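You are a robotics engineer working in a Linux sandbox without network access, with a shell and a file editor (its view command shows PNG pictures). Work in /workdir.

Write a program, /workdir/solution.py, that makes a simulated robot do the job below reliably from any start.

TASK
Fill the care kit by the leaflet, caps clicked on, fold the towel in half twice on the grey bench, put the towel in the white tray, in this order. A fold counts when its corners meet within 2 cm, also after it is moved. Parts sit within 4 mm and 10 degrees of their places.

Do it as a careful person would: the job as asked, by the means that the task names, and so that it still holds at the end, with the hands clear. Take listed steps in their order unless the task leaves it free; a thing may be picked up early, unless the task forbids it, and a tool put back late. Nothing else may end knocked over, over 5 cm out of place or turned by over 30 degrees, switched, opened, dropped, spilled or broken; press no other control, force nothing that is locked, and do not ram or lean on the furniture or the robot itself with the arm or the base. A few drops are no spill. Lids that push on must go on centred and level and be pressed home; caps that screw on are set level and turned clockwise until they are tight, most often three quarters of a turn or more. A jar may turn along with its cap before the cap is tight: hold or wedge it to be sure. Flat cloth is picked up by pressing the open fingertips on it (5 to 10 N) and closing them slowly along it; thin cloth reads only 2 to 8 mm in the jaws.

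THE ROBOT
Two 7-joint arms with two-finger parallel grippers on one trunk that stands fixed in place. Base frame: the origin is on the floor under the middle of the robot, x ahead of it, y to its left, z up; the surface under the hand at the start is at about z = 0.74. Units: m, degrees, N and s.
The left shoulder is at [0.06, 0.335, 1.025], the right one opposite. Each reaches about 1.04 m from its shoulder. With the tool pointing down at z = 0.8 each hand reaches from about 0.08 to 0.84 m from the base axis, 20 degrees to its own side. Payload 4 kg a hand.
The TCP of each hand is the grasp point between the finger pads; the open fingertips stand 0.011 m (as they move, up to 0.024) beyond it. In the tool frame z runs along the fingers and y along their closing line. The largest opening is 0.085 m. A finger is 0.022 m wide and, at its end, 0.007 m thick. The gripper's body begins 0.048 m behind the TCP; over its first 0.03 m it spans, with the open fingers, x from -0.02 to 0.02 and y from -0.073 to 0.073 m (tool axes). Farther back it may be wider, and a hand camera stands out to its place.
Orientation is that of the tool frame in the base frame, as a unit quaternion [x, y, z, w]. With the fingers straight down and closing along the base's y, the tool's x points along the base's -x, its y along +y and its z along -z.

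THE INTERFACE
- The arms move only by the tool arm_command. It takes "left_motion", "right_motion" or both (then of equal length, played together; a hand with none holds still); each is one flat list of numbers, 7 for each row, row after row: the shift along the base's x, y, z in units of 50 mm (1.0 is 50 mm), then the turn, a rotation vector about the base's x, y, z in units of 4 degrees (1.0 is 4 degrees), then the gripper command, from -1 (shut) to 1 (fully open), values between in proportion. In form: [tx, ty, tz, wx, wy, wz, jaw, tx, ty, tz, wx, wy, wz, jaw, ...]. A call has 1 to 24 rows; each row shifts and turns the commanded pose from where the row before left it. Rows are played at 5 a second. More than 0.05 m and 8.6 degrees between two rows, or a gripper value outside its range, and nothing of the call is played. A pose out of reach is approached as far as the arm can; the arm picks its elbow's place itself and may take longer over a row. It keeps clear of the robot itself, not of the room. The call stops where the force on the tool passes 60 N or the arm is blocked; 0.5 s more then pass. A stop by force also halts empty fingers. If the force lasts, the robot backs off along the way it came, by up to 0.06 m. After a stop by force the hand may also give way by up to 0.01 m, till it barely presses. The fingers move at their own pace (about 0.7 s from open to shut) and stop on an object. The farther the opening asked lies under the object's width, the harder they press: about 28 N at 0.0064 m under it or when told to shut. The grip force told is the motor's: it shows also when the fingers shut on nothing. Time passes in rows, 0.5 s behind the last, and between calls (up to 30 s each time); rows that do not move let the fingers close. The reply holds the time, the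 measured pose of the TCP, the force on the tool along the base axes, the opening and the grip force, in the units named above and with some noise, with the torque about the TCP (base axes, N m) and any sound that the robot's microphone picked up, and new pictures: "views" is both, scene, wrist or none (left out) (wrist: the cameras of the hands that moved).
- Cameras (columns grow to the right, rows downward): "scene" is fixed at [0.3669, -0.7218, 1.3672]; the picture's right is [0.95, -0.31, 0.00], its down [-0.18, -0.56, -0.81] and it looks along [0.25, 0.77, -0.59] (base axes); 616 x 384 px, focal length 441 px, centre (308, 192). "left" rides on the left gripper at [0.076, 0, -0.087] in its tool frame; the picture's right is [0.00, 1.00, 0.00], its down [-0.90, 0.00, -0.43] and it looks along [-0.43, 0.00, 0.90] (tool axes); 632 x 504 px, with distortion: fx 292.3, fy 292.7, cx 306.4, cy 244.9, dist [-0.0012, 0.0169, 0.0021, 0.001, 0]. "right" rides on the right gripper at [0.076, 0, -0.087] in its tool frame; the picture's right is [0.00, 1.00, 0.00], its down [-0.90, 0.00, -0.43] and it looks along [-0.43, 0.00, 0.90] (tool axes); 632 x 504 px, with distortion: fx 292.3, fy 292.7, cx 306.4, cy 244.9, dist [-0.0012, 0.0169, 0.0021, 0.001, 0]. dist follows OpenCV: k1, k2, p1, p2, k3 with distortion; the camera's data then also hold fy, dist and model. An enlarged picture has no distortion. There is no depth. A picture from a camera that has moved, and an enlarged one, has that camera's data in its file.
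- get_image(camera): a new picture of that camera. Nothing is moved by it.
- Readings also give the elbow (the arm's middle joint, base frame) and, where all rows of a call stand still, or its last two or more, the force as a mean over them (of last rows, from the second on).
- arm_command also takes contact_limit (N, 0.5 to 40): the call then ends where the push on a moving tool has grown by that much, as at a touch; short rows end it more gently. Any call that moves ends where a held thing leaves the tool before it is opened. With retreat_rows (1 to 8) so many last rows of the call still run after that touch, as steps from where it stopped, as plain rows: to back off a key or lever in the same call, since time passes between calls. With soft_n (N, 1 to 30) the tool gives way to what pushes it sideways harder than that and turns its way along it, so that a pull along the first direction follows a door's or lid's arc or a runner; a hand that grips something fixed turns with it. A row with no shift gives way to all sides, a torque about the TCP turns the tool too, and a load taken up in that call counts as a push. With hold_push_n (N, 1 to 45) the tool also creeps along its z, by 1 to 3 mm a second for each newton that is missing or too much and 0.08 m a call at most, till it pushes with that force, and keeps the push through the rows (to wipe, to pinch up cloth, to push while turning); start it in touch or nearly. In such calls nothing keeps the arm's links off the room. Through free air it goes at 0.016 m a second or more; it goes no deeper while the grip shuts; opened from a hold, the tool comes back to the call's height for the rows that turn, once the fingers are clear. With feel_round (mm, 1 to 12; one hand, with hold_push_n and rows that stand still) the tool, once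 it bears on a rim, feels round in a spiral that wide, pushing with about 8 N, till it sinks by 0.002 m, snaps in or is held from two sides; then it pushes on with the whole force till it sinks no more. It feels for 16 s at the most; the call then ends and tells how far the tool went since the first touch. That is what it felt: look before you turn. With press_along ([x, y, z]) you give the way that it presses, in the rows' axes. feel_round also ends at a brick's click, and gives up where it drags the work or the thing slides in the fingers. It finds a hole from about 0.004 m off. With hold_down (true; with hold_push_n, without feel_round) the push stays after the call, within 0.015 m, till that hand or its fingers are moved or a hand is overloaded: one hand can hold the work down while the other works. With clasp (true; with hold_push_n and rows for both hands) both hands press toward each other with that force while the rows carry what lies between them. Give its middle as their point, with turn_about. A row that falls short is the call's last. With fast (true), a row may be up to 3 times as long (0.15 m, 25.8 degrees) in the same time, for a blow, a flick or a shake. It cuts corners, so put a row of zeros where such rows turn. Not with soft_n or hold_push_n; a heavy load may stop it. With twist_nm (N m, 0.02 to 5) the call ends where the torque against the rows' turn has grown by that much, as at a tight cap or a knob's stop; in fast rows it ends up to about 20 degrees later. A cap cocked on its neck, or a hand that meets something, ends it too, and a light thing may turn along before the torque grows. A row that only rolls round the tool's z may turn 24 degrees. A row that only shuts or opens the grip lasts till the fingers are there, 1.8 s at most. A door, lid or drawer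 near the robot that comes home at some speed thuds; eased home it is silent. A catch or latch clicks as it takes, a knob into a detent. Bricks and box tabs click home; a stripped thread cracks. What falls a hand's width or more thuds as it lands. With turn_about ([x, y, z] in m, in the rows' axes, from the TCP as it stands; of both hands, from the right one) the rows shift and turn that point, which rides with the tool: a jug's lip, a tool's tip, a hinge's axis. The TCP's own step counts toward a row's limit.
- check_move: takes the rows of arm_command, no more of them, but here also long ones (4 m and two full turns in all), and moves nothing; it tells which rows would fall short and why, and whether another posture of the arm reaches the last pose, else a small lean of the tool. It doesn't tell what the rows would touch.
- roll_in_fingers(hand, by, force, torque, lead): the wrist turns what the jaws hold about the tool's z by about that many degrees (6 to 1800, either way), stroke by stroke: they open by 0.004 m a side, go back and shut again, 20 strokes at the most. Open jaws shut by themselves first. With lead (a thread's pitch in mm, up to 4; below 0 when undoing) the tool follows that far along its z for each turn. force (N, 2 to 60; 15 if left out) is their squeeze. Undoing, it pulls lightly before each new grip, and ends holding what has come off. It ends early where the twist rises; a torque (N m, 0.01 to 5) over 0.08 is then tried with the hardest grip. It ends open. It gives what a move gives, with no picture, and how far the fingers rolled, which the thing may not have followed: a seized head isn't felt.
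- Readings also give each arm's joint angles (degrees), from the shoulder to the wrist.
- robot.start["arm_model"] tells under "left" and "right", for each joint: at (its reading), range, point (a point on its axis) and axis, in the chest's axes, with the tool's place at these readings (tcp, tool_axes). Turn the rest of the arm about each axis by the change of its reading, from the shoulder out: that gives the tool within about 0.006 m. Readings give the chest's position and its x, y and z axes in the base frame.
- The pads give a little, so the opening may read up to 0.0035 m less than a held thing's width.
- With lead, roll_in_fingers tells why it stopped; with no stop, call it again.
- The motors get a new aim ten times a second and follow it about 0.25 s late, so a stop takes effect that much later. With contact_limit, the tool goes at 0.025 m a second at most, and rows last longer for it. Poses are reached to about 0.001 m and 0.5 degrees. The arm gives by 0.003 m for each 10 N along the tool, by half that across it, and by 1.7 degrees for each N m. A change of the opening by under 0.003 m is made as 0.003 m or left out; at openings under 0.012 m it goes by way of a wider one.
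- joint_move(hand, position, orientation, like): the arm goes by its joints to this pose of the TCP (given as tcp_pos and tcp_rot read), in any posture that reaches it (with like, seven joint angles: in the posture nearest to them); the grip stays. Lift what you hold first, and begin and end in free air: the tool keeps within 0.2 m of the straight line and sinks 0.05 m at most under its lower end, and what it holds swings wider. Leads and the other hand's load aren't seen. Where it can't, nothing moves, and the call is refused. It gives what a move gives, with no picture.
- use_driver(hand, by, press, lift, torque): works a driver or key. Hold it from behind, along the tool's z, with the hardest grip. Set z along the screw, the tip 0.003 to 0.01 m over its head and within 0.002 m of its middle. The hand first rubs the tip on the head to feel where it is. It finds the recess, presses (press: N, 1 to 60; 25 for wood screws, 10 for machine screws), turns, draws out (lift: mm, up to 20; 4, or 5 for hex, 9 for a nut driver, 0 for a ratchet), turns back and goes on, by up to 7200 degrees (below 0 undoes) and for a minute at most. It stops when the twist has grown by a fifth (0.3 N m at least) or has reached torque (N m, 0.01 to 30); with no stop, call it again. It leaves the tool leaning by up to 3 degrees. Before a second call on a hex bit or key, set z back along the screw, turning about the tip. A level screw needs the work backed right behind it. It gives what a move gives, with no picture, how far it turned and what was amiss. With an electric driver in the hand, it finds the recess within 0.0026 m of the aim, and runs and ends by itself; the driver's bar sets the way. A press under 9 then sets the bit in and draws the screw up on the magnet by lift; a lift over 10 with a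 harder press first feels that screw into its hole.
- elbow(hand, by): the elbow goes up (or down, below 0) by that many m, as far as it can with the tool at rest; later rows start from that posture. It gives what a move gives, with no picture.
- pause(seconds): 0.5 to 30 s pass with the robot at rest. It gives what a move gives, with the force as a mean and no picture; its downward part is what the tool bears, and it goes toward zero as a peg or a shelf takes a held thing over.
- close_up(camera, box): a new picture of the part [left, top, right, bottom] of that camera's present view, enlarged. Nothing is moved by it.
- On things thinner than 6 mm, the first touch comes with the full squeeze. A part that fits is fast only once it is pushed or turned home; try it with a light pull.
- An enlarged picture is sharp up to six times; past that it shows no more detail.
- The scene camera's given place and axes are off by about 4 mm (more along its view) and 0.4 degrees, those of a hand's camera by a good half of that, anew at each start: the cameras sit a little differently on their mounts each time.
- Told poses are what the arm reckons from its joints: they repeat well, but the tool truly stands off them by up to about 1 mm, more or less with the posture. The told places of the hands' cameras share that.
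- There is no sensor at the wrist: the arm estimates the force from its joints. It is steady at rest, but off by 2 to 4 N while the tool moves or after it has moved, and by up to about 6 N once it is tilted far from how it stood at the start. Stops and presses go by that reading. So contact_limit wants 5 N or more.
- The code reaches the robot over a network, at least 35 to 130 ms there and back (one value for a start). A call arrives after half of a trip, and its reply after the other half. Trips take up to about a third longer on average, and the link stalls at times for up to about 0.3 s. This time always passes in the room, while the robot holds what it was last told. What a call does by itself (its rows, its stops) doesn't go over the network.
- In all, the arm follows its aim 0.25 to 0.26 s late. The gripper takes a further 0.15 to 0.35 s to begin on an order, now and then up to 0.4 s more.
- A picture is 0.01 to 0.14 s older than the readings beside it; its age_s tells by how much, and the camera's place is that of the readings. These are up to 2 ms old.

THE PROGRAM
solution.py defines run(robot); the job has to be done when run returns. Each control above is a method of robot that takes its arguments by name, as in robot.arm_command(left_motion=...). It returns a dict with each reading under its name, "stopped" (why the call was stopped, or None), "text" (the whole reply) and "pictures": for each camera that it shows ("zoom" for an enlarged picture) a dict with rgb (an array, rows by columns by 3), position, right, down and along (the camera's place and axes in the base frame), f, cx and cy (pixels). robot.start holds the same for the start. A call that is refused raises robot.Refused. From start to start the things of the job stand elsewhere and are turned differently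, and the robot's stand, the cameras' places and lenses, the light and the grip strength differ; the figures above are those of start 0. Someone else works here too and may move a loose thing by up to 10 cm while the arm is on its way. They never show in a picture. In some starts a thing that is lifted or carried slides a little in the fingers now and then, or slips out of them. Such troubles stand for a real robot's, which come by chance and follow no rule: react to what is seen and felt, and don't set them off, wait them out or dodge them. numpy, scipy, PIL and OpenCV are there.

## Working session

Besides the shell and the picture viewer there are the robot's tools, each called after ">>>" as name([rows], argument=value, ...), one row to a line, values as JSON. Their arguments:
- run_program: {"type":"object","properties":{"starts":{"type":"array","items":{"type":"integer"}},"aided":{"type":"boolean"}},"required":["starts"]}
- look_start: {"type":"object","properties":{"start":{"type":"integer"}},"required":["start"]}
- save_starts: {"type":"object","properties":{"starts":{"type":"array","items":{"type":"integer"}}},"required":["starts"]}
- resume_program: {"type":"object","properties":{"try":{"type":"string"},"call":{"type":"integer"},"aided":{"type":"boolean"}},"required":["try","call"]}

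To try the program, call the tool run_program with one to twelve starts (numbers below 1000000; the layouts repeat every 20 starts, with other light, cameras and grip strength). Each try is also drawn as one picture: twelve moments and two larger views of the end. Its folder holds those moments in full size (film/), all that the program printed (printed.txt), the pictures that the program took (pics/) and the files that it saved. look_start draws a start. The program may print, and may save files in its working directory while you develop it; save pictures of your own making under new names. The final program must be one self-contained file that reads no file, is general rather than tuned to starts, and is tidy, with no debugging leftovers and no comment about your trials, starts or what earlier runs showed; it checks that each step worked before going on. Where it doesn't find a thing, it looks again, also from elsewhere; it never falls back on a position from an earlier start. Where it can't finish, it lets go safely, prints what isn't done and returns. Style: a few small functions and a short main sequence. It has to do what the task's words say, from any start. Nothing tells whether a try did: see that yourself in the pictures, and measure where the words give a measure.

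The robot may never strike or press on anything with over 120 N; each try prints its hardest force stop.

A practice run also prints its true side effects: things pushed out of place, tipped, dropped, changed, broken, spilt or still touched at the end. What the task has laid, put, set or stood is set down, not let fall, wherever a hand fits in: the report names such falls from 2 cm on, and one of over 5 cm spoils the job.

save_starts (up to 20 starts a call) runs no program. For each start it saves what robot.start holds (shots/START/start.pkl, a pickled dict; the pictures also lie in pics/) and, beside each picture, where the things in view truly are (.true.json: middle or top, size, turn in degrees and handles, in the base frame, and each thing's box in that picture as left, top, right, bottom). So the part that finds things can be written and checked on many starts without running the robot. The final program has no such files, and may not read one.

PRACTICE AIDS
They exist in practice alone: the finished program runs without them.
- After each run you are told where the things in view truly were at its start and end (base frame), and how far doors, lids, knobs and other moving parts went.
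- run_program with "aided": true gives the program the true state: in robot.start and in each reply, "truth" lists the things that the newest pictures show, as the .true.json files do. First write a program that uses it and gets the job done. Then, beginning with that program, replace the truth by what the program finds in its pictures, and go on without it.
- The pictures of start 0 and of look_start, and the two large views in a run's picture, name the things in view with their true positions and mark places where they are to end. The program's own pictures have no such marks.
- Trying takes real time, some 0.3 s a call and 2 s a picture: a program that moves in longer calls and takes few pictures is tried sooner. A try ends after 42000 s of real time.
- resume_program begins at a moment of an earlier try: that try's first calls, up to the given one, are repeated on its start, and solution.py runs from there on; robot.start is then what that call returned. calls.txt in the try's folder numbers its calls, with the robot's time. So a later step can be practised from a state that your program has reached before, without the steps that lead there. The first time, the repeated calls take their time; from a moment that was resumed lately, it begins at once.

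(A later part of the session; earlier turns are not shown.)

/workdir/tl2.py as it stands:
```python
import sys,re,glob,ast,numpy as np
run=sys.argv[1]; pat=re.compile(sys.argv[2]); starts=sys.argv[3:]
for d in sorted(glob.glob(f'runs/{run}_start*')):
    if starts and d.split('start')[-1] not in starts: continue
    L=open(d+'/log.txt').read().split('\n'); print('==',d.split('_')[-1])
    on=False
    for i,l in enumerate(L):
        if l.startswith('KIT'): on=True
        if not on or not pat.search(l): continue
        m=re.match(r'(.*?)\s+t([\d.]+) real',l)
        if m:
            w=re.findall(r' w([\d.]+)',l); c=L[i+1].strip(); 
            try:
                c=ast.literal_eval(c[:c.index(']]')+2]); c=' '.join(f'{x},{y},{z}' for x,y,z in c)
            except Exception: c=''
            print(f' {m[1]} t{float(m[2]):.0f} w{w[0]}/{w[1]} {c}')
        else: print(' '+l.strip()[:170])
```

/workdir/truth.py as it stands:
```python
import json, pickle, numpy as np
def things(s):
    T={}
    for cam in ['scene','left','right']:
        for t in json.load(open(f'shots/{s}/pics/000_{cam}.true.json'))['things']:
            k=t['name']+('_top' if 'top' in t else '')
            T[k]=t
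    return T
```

```bash
cd /workdir; cat exp_towel8.py; cat dev.py; cat build.sh
```

```text
import sys; sys.path.insert(0,'/workdir')
import sol, dev, json, pickle, glob
from sol import *
dev.install(sol)
CFG={}
def corners(self):
    t=dev.truth(self.arms.reply,'towel') or dev.PICS.get('truth')
    return np.array(t['own_corners'])
def nearest(self,p):
    c=corners(self); return c[np.linalg.norm(c-p,axis=1).argmin()]
def in_tool(p,c): return rotation(p).inv().apply(c-fingertip(p))
def cheat(self,what,value):
    arms=self.arms; c=corners(self)
    if what=='flank':
        want=fingertip(value)+rotation(value).apply([-AHEAD,0,-DEPTH]); k=nearest(self,want)
        dev.log('   flank err tool',(rotation(value).inv().apply(k-want)*1000).round().tolist(),'base',((k-want)*1000).round().tolist(),'from pinch',((k-fingertip(arms.pose['left']))*1000).round().tolist())
        return changed(value,k-want) if CFG['cheat'] and np.linalg.norm(k-want)<0.04 else value
    if what.endswith(' off'):
        h=what.split()[0]; p=arms.pose[h]; q=in_tool(p,nearest(self,fingertip(p)))
        off=np.array([np.hypot(q[0],q[1])-AHEAD,-q[2]-DEPTH])
        dev.log('   ',what,(q*1000).round().tolist(),(off*1000).round().tolist())
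        return np.clip(off,-0.02,0.03)
    if what=='near':
        held=[np.linalg.norm(c-fingertip(arms.pose[h]),axis=1).argmin() for h in HANDS]
        if not hasattr(self,'low'): self.low=[k for k in range(4) if k not in held][:2]
        b=c[self.low]; b=b[np.argsort(-b[:,1])]
        dev.log('   near err',[((value[h]-b[k,:2])*1000).round().tolist() for k,h in enumerate(HANDS)])
        return {h:b[k,:2] for k,h in enumerate(HANDS)}
    if what=='stack':
        b=c[np.argsort(c[:,1])[:2]]; m=b[:,:2].mean(axis=0)
        dev.log('   stack err',((value-m)*1000).round().tolist())
        return m
    return value
Towel.cheat=cheat
# tag: (hand whose fingertips are of interest, hand cameras to enlarge)
SHOTS={'flank':('left',['right','left']),'round':('right',['right']),'rightgrip':('right',[]),'under':('left',['left']),'gripped':('left',['left']),
       'held':('right',['left','right']),'landed':('right',['left','right']),'over':('left',['left']),'offered':('left',['right','left']),'both':('left',['right']),
       'overtray':('right',[]),'laid':('right',[]),'off':(None,[]),'find':(None,[]),'arc':(None,[]),'arc2':(None,[]),'drawn':('right',[]),'passed':('right',[])}
def note(self,tag):
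    dev.note(self,tag)
    if tag not in SHOTS: return
    arms=self.arms; who,cams=SHOTS[tag]; pics={h:p for h,p in (arms.reply.get('pictures') or {}).items() if h in HANDS}; zoom={}
    point=fingertip(arms.pose[who]) if who else corners(self).mean(axis=0)
    if who or tag=='off':
        zoom['scene']=arms.close_up('scene',arms.robot.start['pictures']['scene'],point-0.02*UP,0.16 if who else 0.2)
    for h in cams:
        if h in pics:
            k=nearest(self,fingertip(arms.pose[h]) if tag not in('flank','offered') else point-0.05*UP)
            zoom[h]=arms.close_up(h,arms.seen(h),k,0.055)
    if tag in('arc','arc2','find','off'):
        for h in pics:
            c=corners(self); c=c[c[:,2]<0.775]
            if not len(c): continue
            ref=fingertip(arms.pose[h])
            if tag=='arc2': k=c[c[:,1].argmin()]
            elif tag=='arc': k=c[(c[:,1]*SIDE[h]).argmax()]
            else: k=c[np.linalg.norm(project(arms.seen(h),c)-[316,150],axis=1).argmin()] if tag=='find' else c[np.linalg.norm(c-ref,axis=1).argmin()]
            zoom[h]=arms.close_up(h,arms.seen(h),k,0.05)
    n=len(glob.glob('snap_*.pkl'))
    pickle.dump(dict(tag=tag,t=arms.reply['t'],wide={h:remounted(p,arms.mount[h]) for h,p in pics.items()},zoom=zoom,corners=corners(self),pose={h:p.copy() for h,p in arms.pose.items()}),open(f'snap_{n:02d}_{tag}.pkl','wb'))
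Towel.note=note
def run(robot):
    arms=Arms(robot); s=dev.start_no(); dev.watch(robot,arms); dev.count_pics(robot); arms.mount['scene']=np.zeros(6)
    bx,by=dev.BENCH[s%20]; no=STARTS.index(s) if s in STARTS else 0
    kit=Kit(arms); tw=Towel(arms)
    try:
        if KIT:
            sol.print=lambda *a:None; kit.fill(); sol.print=dev.log
        dev.log('KIT done',arms.reply['t'])
        tw.survey_bench(); t0=arms.reply['t']
        dev.log('bench err',round((tw.front-bx+0.396)*1000,1),round((tw.left-by-0.6425)*1000,1),t0)
        centre=np.array([tw.front+0.25,tw.left-0.25])
        for cycle in range(2):
            v=dict(flap=[0.06,0.075,0.09][(no+cycle)%3],lean=[35.,20.][no//3%2]); v['up']=v['flap']+0.005; CFG['cheat']=no//6==0 or cycle
            dev.log('CYCLE',v,CFG); tw.__dict__.pop('low',None)
            try:
                hold=tw.take_edge(*tw.spread(centre),**v)
                tw.comb(hold); tw.first_fold(hold,[0.85,0.7][no%2])
                near=tw.second_fold()
                tw.pick_folded(near)
                tw.lay_in(kit.tray)
                break
            except Spoilt as e:
                dev.log('SPOILT',e); tw.put_down(); centre=tw.spot
                if arms.reply['t']-t0>150: break
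        tw.note('END')
    except Failed as e: dev.log('FAILED',e)
    except robot.Refused as e: dev.log('REFUSED',e)
KIT=True
STARTS=[40,41,42,43,45,67,48,50,72,53,57,58]
import time, json, glob, os, sys, numpy as np, cv2
T0=time.time()
LOG=open('log.txt','a') if 'runs/' in os.getcwd() else sys.stdout
def log(*a):
    print(*a,file=LOG,flush=True)
def truth(r,name,key='centre'):
    for x in r.get('truth') or []:
        if x['name']==name and key in x: return x
def note(self,tag):
    r=self.arms.reply; t=truth(r,'towel')
    log(f"{tag:10s} t{r['t']:.1f} real{time.time()-T0:.0f} stop={str(r['stopped'])[:40]}",*[f"|{h[0]} {np.round(r[h+'_tcp_pos'],3).tolist()} F{r[h+'_force']} w{r[h+'_gripper_width']*1000:.1f}" for h in('left','right')])
    if t: log('     ',(np.array(t['own_corners'])*1000-[0,0,740]).round().astype(int).tolist(),t['lies_open'],t['top_z'])
def loadpic(f):
    d=json.load(open(f[:-4]+'.json')); d={k:(np.array(v) if isinstance(v,list) else v) for k,v in d.items()}
    d['rgb']=cv2.imread(f)[:,:,::-1].copy(); return d
def start_no():
    return int(os.getcwd().split('start')[-1])
BENCH={0:(.748,-.236),1:(.648,-.286),2:(.698,-.336),3:(.748,-.336),4:(.698,-.286),5:(.598,-.336),6:(.748,-.186),7:(.798,-.386),8:(.598,-.336),9:(.748,-.236),10:(.598,-.386),11:(.598,-.386),12:(.598,-.336),13:(.698,-.336),14:(.698,-.286),15:(.648,-.336),16:(.748,-.336),17:(.748,-.236),18:(.648,-.186),19:(.648,-.286)}
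def install(sol):
    sol.print=log
    if hasattr(sol,'Towel'): sol.Towel.note=note
    if hasattr(sol,'Kit'): sol.Kit.note=kitnote
    play=sol.Arms.play
    def p(self,paths,**o):
        why=play(self,paths,**o)
        if why and 'as was asked' not in why:
            log('!!',why,{h:np.round(v[-1],3).tolist() for h,v in paths.items()}); (lambda *a: None)('!!',[l for l in self.reply['text'].split('\n') if not any(k in l for k in('chest','torque','elbow:','grip','tcp_rot'))])
        return why
    sol.Arms.play=p
def watch(robot,arms):
    """log every call with a sound, and things that moved while not held (aided only)"""
    TR={t['name']:t for t in robot.start.get('truth') or [] if 'centre' in t}; HELD={}
    cmd=robot.arm_command; JL=open('joints.jsonl','a')
    def arm_command(**k):
        r=cmd(**k)
        JL.write(json.dumps({'t':r['t'],'stop':r['stopped'],'opt':{a:b for a,b in k.items() if 'motion' not in a},'rows':max(len(v) for a,v in k.items() if 'motion' in a)//7,**{h:{'p':r[h+'_tcp_pos'],'q':r[h+'_tcp_rot'],'j':r[h+'_joint angles'],'e':r[h+'_elbow'],'f':r[h+'_force'],'w':r[h+'_gripper_width']} for h in('left','right') if h+'_motion' in k},'text':r['text'].split('\n')[:2]})+'\n'); JL.flush()
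        snd=[l for l in r['text'].split('\n') if 'heard' in l]
        if snd: log('   ',snd,r['t'])
        for t in r.get('truth') or []:
            if 'centre' not in t or t['name']=='towel': continue
            old=TR.get(t['name']); TR[t['name']]=t; n=t['name']
            rel=np.subtract(t['centre'],r['right_tcp_pos'])
            if np.linalg.norm(rel[:2])<0.012 and r['right_grip_force']>8: TR[n]=None
            elif old and np.linalg.norm(np.subtract(old['centre'],t['centre']))>0.003: log('  MOVED',n,old['centre'],t['centre'],old['yaw'],t['yaw'],t['tilt'],'t',r['t'],'tcp',r['right_tcp_pos'])
        return r
    robot.arm_command=arm_command

def kitnote(self,part,shift):
    import kd,sol
    r=self.arms.reply; a=truth(r,kd.NAMES[part.name])
    if not a: return
    if part.onto: b=np.array(truth(r,kd.NAMES[part.onto])['centre'][:2])
    else: return log('  true tilt',a['tilt'])
    R=sol.rotation(self.arms.pose['right']).inv()
    log('  aimerr',(R.apply(sol.at_height(shift[:2]-(b-a['centre'][:2]),0.))*1000).round(1)[:2].tolist(),a['tilt'])

PICS={}
def count_pics(robot):
    """keep the newest truth, so that pictures can be paired with it"""
    for name in('arm_command','get_image','close_up'):
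        def wrap(f):
            def g(**k):
                r=f(**k)
                if r.get('pictures'): PICS.update(r['pictures']); PICS['truth']=truth(r,'towel') or PICS.get('truth')
                return r
            return g
        setattr(robot,name,wrap(getattr(robot,name)))
def snap(arms,tag,hand,corner,out):
    import pickle
    n=len(glob.glob('snap_*.pkl'))
    pickle.dump(dict(tag=tag,hand=hand,corner=corner,out=out,wide=PICS[hand],zoom=PICS['zoom'],truth=truth(arms.reply,'towel')),open(f'snap_{n:02d}.pkl','wb'))
#!/bin/sh
cd /workdir; cat src/[a-z]_*.py > sol.py
```

```bash
cd /workdir; cat pe.py; python3 pe.py 045; cat z2.py; cat smoke_towel.py; cat fake.py
```

```text
"""pair errors at the stages"""
import sys,glob,pickle,numpy as np,itertools
for d in sorted(glob.glob(f'runs/{sys.argv[1]}_start*')):
    out=[]; k=0
    for f in sorted(glob.glob(d+'/snap_*.pkl')):
        tag=f.split('_')[-1][:-4]
        if tag not in('off','landed','over','passed','laid','offered'): continue
        c=pickle.load(open(f,'rb'))['corners']*1000
        if tag=='landed': k=1
        if tag=='over': k=2
        if k==1:
            i=np.argsort(c[:,1]); a=lambda p:(lambda q:(c[q[1]]-c[q[0]]).round().astype(int).tolist())(sorted(p,key=lambda j:c[j,2]))
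            out.append(f"{tag} L{a(i[2:])} R{a(i[:2])}")
        elif k==2:
            m=max(np.linalg.norm(a-b) for a,b in itertools.combinations(c,2)); m2=max(np.linalg.norm((a-b)[:2]) for a,b in itertools.combinations(c,2))
            out.append(f"{tag} {m:.0f}/{m2:.0f}")
    print(d.split('_')[-1],' | '.join(out).replace(', ',','))
start40 landed L[0,-2,22] R[6,2,20] | off L[-12,-5,3] R[0,-3,1] | over 37/22 | off 19/15 | offered 27/27 | passed 14/10 | laid 14/13 | off 23/18
start41 landed L[4,-3,16] R[3,8,18] | off L[-11,-19,3] R[1,-1,1] | over 40/25 | off 24/16 | offered 26/25 | passed 19/9 | laid 19/16 | off 24/18
start42 landed L[2,0,23] R[4,-2,21] | off L[-10,-7,13] R[-2,9,0] | over 39/26 | off 29/21 | offered 23/21 | passed 276/120 | laid 94/90 | off 102/102
start43 landed L[0,-1,24] R[6,-1,19] | off L[-5,-3,13] R[1,1,2] | over 43/29 | off 24/17 | offered 22/19 | passed 10/2 | laid 9/8 | off 23/18
start45 
start48 
start50 
start53 landed L[-8,2,28] R[-6,-2,1] | off L[-25,1,7] R[6,0,0] | over 43/34 | off 34/32 | offered 58/49 | passed 60/54
start57 landed L[4,-8,31] R[-8,7,0] | off L[-1,3,7] R[-9,7,0] | over 40/28 | off 27/22 | offered 36/33 | passed 23/19 | laid 24/24 | off 28/27
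start58 
start67 landed L[1,-7,29] R[3,14,33] | off L[-10,-7,3] R[-3,1,9] | over 49/30 | off 27/23 | offered 30/29 | passed 20/16
start72 
"""z2.py ncols width  RUN_start:tag:cam[:w] ...  (tag may be regex; cam scene/left/right; w = wide picture)"""
import sys,glob,pickle,re,numpy as np,cv2
from sol import project
cols,W=int(sys.argv[1]),int(sys.argv[2]); tiles=[]
for a in sys.argv[3:]:
    run,tag,cams,*w=a.split(':')
    r,ss=run.split('_')
    for s in ss.split(','):
      for f in sorted(glob.glob(f'runs/{r}_start{s}/snap_*.pkl')):
        name=f.split('snap_')[-1][:-4]
        if not re.fullmatch(r'(\d+_)?('+tag+')(_\\w+)?',name): continue
        d=pickle.load(open(f,'rb'))
        for cam in cams.split(','):
            p=d['wide' if w else 'zoom'].get(cam)
            if p is None: continue
            im=p['rgb'][:,:,::-1].copy(); k=W/im.shape[1]; im=cv2.resize(im,(W,int(W*0.8)),interpolation=cv2.INTER_AREA); ky=im.shape[0]/p['rgb'].shape[0]
            for j,(u,v) in enumerate(project(p,d['corners'])):
                if abs(u)<5000 and abs(v)<5000: cv2.circle(im,(int(u*k),int(v*ky)),2,[(0,0,255),(0,255,0),(255,0,0),(255,0,255)][j],-1)
            cv2.putText(im,f'{s} {name} {cam[0]}',(3,12),0,0.42,(0,0,0),3); cv2.putText(im,f'{s} {name} {cam[0]}',(3,12),0,0.42,(255,255,255),1)
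            tiles.append(im)
while len(tiles)%cols: tiles.append(tiles[0]*0)
cv2.imwrite('viz/a.png',np.vstack([np.hstack(tiles[i:i+cols]) for i in range(0,len(tiles),cols)]))
print(len(tiles))
import sys; sys.path.insert(0,'/workdir'); import os, importlib, builtins
import numpy as np, fake, sol, dev
ex=importlib.import_module(sys.argv[1])
from sol import *
from truth import things
play=Arms.play; worst=[]
def body(q):
    w=q[6]/2; pts=[]
    for z,x,y in((finger_length(q[6]),0.011,w+0.007),(0.0,0.011,w+0.009),(-0.02,0.014,w+0.02),(-0.035,0.018,w+0.03),(-0.05,0.02,max(w+0.03,0.05)),(-0.075,0.02,0.065),(-0.1,0.038,0.06)):
        pts+=[(a*x,b*y,z) for a in(-1,0,1) for b in(-1,1)]+([(a*x,0,z) for a in(-1,1)] if z<-0.04 else [(a*x,b*w,z) for a in(-1,1) for b in(-1,1)])
    for z in np.arange(-0.12,-0.36,-0.03): pts+=[(0.046*np.cos(a),0.046*np.sin(a),z) for a in np.arange(0,6.28,0.6)]
    pts+=[(x,y,z) for x in(0.06,0.095) for y in(-0.025,0,0.025) for z in(-0.08,-0.12)]
    return q[:3]+rotation(q).apply(pts)
gaps={}; lows={}
def p(self,paths,**o):
    for k in range(len(next(iter(paths.values())))):
        a,b=[body(paths[h][k] if h in paths else self.pose[h]) for h in HANDS]
        d=np.linalg.norm(a[:,None]-b,axis=-1).min()
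        if d<0.04 and not o.get('contact_limit'): gaps[TAG[0]]=min(gaps.get(TAG[0],1),round(float(d),3))
        bx,by=dev.BENCH[dev.start_no()%20]
        for h,c in(('l',a),('r',b)):
            c=c[(c[:,0]>bx-0.396)&(c[:,1]<by+0.6425)]
            if len(c) and c[:,2].min()<0.742: lows[TAG[0]+h]=min(lows.get(TAG[0]+h,1),round(float(c[:,2].min())-0.74,3))
    if o.get('contact_limit'): paths={h:v[:3] for h,v in paths.items()}
    for h,v in paths.items():
        for q in v:
            L=stretch(h,q)
            if L<0.255 or L>0.722: worst.append((TAG[0],h,round(float(L),3)))
    return play(self,paths,**o)
Arms.play=p; TAG=['']
real_look=Towel.look
def mask_look(self,centre,room=0.):
    real_look(self,centre,room); st=self.__dict__.setdefault('k',0); self.k+=1
    w,h=(0.2,0.25) if st<1 else (0.295,0.295) if st<2 else (0.15,0.3)
    plan=Plan(centre,0.35,0.001,0.74); d=np.abs(plan.points[...,:2]-centre); self.m=(plan,((d[...,0]<w/2)&(d[...,1]<h/2)).astype(float))
    return outline(*self.m)
def near(self,pic,p,i,r):
    t=tips(outline(*self.m)[0])[0]; t.place=p; t.inward=i; return t
Towel.look=mask_look; Towel.tip_near=near
real_note=Towel.note
def nt(self,tag):
    TAG[0]=tag
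    if os.getcwd().endswith('start0'): real_note(self,tag)
Towel.note=nt
real_cheat=Towel.cheat
Towel.cheat=lambda s,w,v:(real_cheat(s,w,v),v)[1]
def bench(self):
    bx,by=dev.BENCH[dev.start_no()%20]; self.front,self.left=bx-0.396,by+0.6425
    self.spot=np.array([np.clip(0.36,self.front+0.035,self.front+0.085)+TOWEL_SIDE/2,self.left-0.17])
Towel.survey_bench=bench
def fill(self): self.tray=TRAY
Kit.fill=fill
for n in map(int,sys.argv[2:]):
    os.chdir('/workdir'); T=things(n); tr=T['white tray']
    for yaw in (tr['yaw'],tr['yaw']+180):
        f=np.r_[tr['centre'][:2],yaw]
        if to_frame(f,T['blue mist cap']['centre'])[1]<0: TRAY=f
    os.makedirs(f'/tmp/fake_start{n}',exist_ok=True); os.chdir(f'/tmp/fake_start{n}')
    f=fake.Fake(n); dev.LOG=open('log.txt','w'); worst.clear(); gaps.clear(); lows.clear()
    ex.run(f)
    w={}
    for tag,h,L in worst: w.setdefault((tag,h),[]).append(L)
    builtins.print(n,f.n,round(f.r['t']),{k:(min(v),max(v)) for k,v in w.items()},'GAPS',gaps,'LOW',lows)
"""Kinematic stand-in for smoke tests: python3 fake.py START"""
import sys,os,pickle,json,runpy,numpy as np,copy
from scipy.spatial.transform import Rotation as R
class Fake:
    class Refused(Exception): pass
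    def __init__(s,n):
        s.start=pickle.load(open(f'/workdir/shots/{n}/start.pkl','rb'))
        s.start['truth']=[t for c in('scene','left','right') for t in json.load(open(f'/workdir/shots/{n}/pics/000_{c}.true.json'))['things']]
        s.r={k:v for k,v in s.start.items() if k!='arm_model'}; s.r['stopped']=None; s.n=0
    def arm_command(s,**k):
        r=dict(s.r); s.n+=1
        for h in('left','right'):
            if h+'_motion' not in k: continue
            rows=np.array(k[h+'_motion']).reshape(-1,7); assert 1<=len(rows)<=24
            lim=3 if k.get('fast') else 1
            p=np.array(r[h+'_tcp_pos']); q=R.from_quat(r[h+'_tcp_rot'])
            for w in rows:
                assert np.linalg.norm(w[:3])<=lim*1.0001 and np.linalg.norm(w[3:6])*4<=lim*8.6 and abs(w[6])<=1,w
                p=p+w[:3]*.05; q=R.from_rotvec(w[3:6]*4,degrees=True)*q
            r[h+'_tcp_pos']=p.round(4).tolist(); r[h+'_tcp_rot']=q.as_quat().tolist(); r[h+'_gripper_width']=max((w[6]+1)/2*.085,.0016)
        r['t']+=len(rows)*.2+.5; s.r=r; return r
    def check_move(s,**k):
        for h in('left','right'):
            if h+'_motion' in k: assert len(k[h+'_motion'])<=24*7
        return {'text':'every row is in reach'}
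    def joint_move(s,hand,position,orientation,like):
        s.r=dict(s.r); s.r[hand+'_tcp_pos']=position; s.r[hand+'_tcp_rot']=orientation; return s.r
    def pause(s,seconds): return s.r
    def elbow(s,**k): return s.r
    def get_image(s,camera): return {'pictures':{camera:s.start['pictures'][camera]},'truth':s.start['truth'],'text':''}
    def close_up(s,camera,box): return {'pictures':{'zoom':s.start['pictures'][camera]},'truth':s.start['truth'],'text':''}
if __name__=='__main__':
    n=int(sys.argv[1]); os.makedirs(f'/tmp/fake_start{n}',exist_ok=True); os.chdir(f'/tmp/fake_start{n}')
    f=Fake(n); runpy.run_path('/workdir/solution.py')['run'](f); print('calls',f.n,'t',f.r['t'])
```

```bash
cd /workdir; python3 z2.py 4 400 '045_43,40,41:laid|1[89]_off|2[0-9]_off:scene,right'; for s in 40 41 43 57; do ls runs/045_start$s/snap* | sed 's/.*snap_//;s/.pkl//' | tr '\n' ' '; echo; done; python3 tl2.py 045 'laid|off' 43 40 41 57
```

```text
8
00_drawn 01_find 02_flank 03_round 04_rightgrip 05_find 06_under 07_gripped 08_held 09_drawn 10_arc 11_arc 12_arc 13_landed 14_off 15_find 16_under 17_gripped 18_arc2 19_arc2 20_over 21_off 22_find 23_under 24_gripped 25_offered 26_both 27_passed 28_overtray 29_laid 30_off 
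00_drawn 01_find 02_flank 03_round 04_rightgrip 05_find 06_under 07_gripped 08_held 09_drawn 10_arc 11_arc 12_arc 13_landed 14_off 15_find 16_under 17_gripped 18_arc2 19_arc2 20_over 21_off 22_find 23_under 24_gripped 25_offered 26_both 27_passed 28_overtray 29_laid 30_off 
00_drawn 01_find 02_flank 03_round 04_rightgrip 05_find 06_under 07_gripped 08_held 09_drawn 10_arc 11_arc 12_arc 13_landed 14_off 15_find 16_under 17_gripped 18_arc2 19_arc2 20_over 21_off 22_find 23_under 24_gripped 25_offered 26_both 27_passed 28_overtray 29_laid 30_off 
00_drawn 01_find 02_flank 03_round 04_rightgrip 05_find 06_under 07_gripped 08_held 09_drawn 10_arc 11_arc 12_arc 13_landed 14_off 15_find 16_under 17_gripped 18_arc2 19_arc2 20_over 21_off 22_find 23_under 24_gripped 25_offered 26_both 27_passed 28_overtray 29_laid 30_off 
== start40
 right off [-29.0, 0.0, -23.0] [1.0, 1.0]
 left off [-25.0, -1.0, -15.0] [-3.0, -7.0]
 off t391 w17.6/17.6 405,89,1 416,382,1 404,377,4 405,86,2
 off t431 w18.5/85.1 408,138,1 420,139,15 406,133,3 407,135,2
 offered t468 w4.0/60.1 455,187,322 475,169,317 462,178,329 461,178,327
 laid t487 w29.9/4.4 539,-78,25 535,-89,31 535,-76,35 535,-77,32
 off t491 w29.9/18.5 527,-76,5 529,-91,20 521,-76,8 518,-77,5
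== start41
 right off [-29.0, 1.0, -22.0] [1.0, 0.0]
 left off [-24.0, -2.0, 1.0] [-4.0, -23.0]
 off t392 w17.6/17.6 360,25,6 344,314,1 333,295,4 361,24,7
 off t432 w17.9/85.1 352,87,2 355,98,23 351,82,7 353,86,3
 offered t468 w4.5/60.0 384,128,324 409,125,319 400,128,333 388,123,325
 laid t490 w30.4/4.5 476,-376,25 476,-369,30 472,-361,36 471,-372,32
 off t494 w30.4/17.9 463,-375,14 479,-370,31 468,-358,29 461,-366,16
== start43
 right off [-29.0, 2.0, -22.0] [1.0, -0.0]
 left off [-26.0, 3.0, -16.0] [-2.0, -6.0]
 off t393 w17.5/17.5 408,-1,3 426,293,1 421,290,14 409,0,5
 off t434 w17.5/85.3 419,37,1 435,44,18 421,35,4 421,37,3
 offered t473 w4.0/60.0 458,70,330 477,71,318 461,69,330 460,71,330
 laid t493 w30.0/4.0 434,-521,31 439,-515,27 435,-520,33 433,-519,31
 off t498 w30.0/18.5 430,-533,6 441,-519,21 433,-528,9 431,-529,7
== start57
 right off [-32.0, 3.0, -9.0] [4.0, -13.0]
 left off [-28.0, -2.0, -20.0] [0.0, -2.0]
 off t364 w17.5/18.0 431,61,1 457,354,1 456,357,8 422,68,1
 off t404 w17.5/85.2 465,130,1 468,150,18 464,128,2 457,135,1
 offered t440 w4.1/59.3 451,174,331 482,186,316 465,174,337 460,182,334
 laid t461 w30.0/4.8 496,-355,27 495,-333,23 483,-339,37 483,-335,29
 off t466 w30.0/17.5 483,-358,18 498,-335,25 474,-344,19 476,-339,14
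```

View /workdir/viz/a.png

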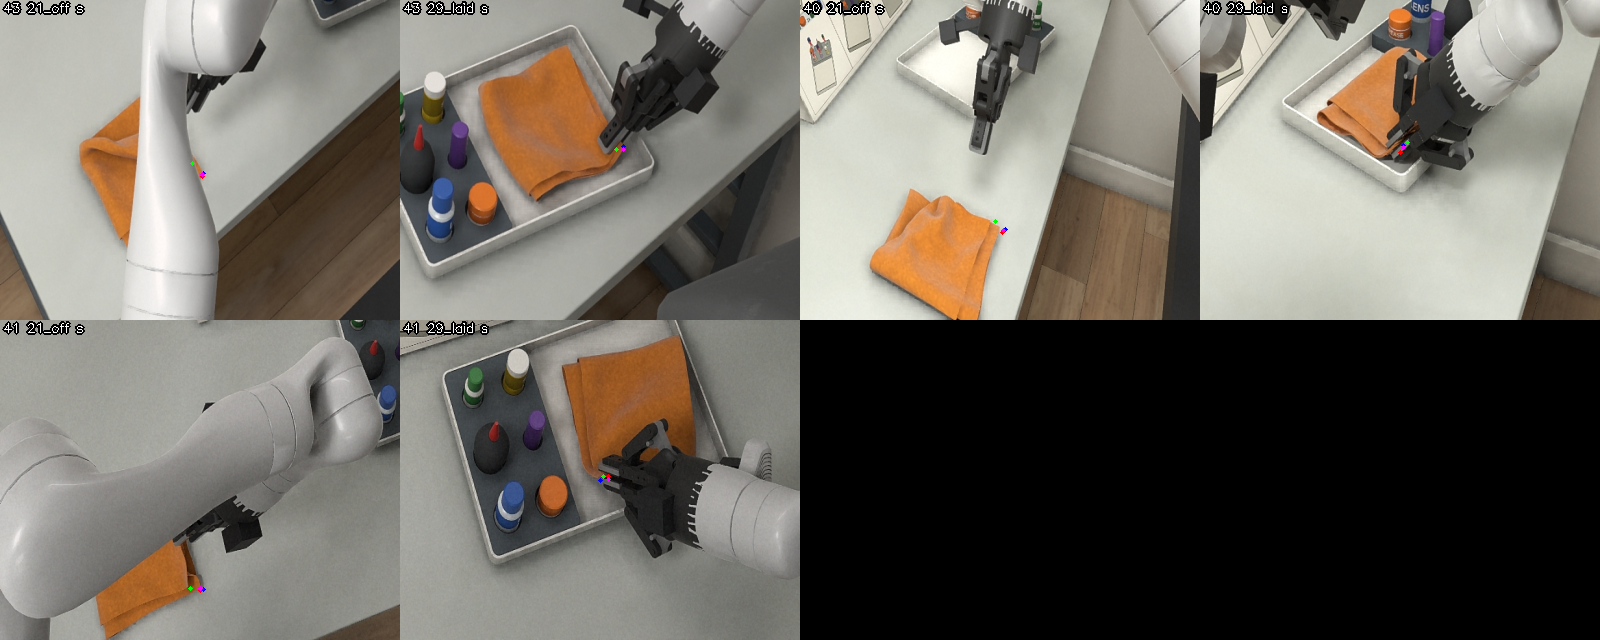

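```bash
cd /workdir; cat tl2.py; python3 tl2.py 045 'look|shut|lifted|drawn|slid|find|under|gripped|held|arc|landed|off|FOLD|over' 43 | cut -c1-110
```

```text
import sys,re,glob,ast,numpy as np
run=sys.argv[1]; pat=re.compile(sys.argv[2]); starts=sys.argv[3:]
for d in sorted(glob.glob(f'runs/{run}_start*')):
    if starts and d.split('start')[-1] not in starts: continue
    L=open(d+'/log.txt').read().split('\n'); print('==',d.split('_')[-1])
    on=False
    for i,l in enumerate(L):
        if l.startswith('KIT'): on=True
        if not on or not pat.search(l): continue
        m=re.match(r'(.*?)\s+t([\d.]+) real',l)
        if m:
            w=re.findall(r' w([\d.]+)',l); c=L[i+1].strip(); 
            try:
                c=ast.literal_eval(c[:c.index(']]')+2]); c=' '.join(f'{x},{y},{z}' for x,y,z in c)
            except Exception: c=''
            print(f' {m[1]} t{float(m[2]):.0f} w{w[0]}/{w[1]} {c}')
        else: print(' '+l.strip()[:170])
== start43
 look area 0.0235 t263 w85.3/85.3 701,18,1 673,116,1 528,81,1 565,-4,1
 shut t274 w2.7/3.2 685,21,3 664,110,1 528,81,1 563,-6,1
 lifted t280 w2.7/3.2 422,13,300 445,111,285 453,122,54 458,-55,112
 drawn t292 w2.7/3.2 617,7,57 629,187,31 384,194,2 448,-93,1
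 look area 0.0712 t302 w84.8/83.5 641,-10,14 622,203,3 376,193,2 445,-92,1
 slid t311 w84.8/83.5 621,50,8 645,288,3 399,331,-2 392,39,1
 find t313 w84.8/83.5 621,50,8 645,288,3 399,331,-2 392,39,1
 find t340 w85.3/1.5 593,44,1 652,262,11 387,313,2 379,52,36
 right off [-29.0, 2.0, -22.0] [1.0, -0.0]
 slid t347 w85.3/1.5 596,46,1 654,267,10 389,329,-1 387,63,37
 under t355 w54.0/1.5 596,46,1 654,267,10 390,320,19 387,63,37
 gripped t359 w2.0/1.5 596,46,1 654,267,10 391,321,24 387,63,37
 left off [-26.0, 3.0, -16.0] [-2.0, -6.0]
 held t362 w1.5/1.5 596,46,1 652,270,11 389,330,52 389,56,54
 lifted t366 w1.5/1.5 427,-8,69 437,261,72 430,263,350 426,14,351
 drawn t377 w1.5/1.5 419,-20,7 412,261,1 636,266,88 635,13,87
 arc t380 w1.5/1.5 431,-19,8 421,261,1 545,271,128 544,11,127
 arc t383 w1.5/2.0 420,-21,7 427,260,1 461,259,93 474,-12,95
 arc t386 w1.5/2.0 418,-22,7 427,259,1 432,259,48 428,-21,50
 landed t388 w1.5/2.0 416,-22,8 427,259,1 427,258,25 422,-23,27
 off t393 w17.5/17.5 408,-1,3 426,293,1 421,290,14 409,0,5
 FOLD1 t397 w85.3/85.3 408,-1,3 426,293,1 421,290,14 409,0,5
 find t400 w85.3/85.3 408,-1,3 426,293,1 421,290,14 409,0,5
 slid t408 w85.3/85.3 418,36,3 430,325,-10 421,328,7 420,36,5
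 under t415 w54.5/85.3 418,36,3 438,325,3 421,323,19 420,36,5
 gripped t419 w2.5/85.3 418,36,3 437,325,9 421,323,24 420,36,5
 arc2 t424 w2.5/85.3 420,37,3 437,163,134 422,146,130 421,37,5
 arc2 t427 w2.5/85.3 419,37,3 437,77,88 422,63,76 421,37,5
 over t429 w2.5/85.3 419,37,3 436,60,35 425,43,19 421,37,4
 off t434 w17.5/85.3 419,37,1 435,44,18 421,35,4 421,37,3
 find t438 w85.3/85.3 419,37,1 435,44,18 421,35,4 421,37,3
 FOLD2 t438 w85.3/85.3 419,37,1 435,44,18 421,35,4 421,37,3
 slid t449 w85.3/85.3 422,328,-5 430,314,18 420,327,1 422,327,0
 under t457 w54.5/85.3 424,326,14 429,303,25 422,324,16 424,324,15
 gripped t462 w4.0/85.3 425,327,11 429,311,27 422,324,14 424,324,13
 offered t473 w4.0/60.0 458,70,330 477,71,318 461,69,330 460,71,330
 overtray t486 w30.0/4.0 601,-423,318 605,-420,310 602,-423,319 601,-422,319
 off t498 w30.0/18.5 430,-533,6 441,-519,21 433,-528,9 431,-529,7
```

```bash
cd /workdir; python3 z2.py 5 330 '045_43,40:00_drawn|09_drawn:scene' '045_43,40:1[0-2]_arc|16_under|17_gripped|20_over|22_find|23_under:left'
```

```text
20
```

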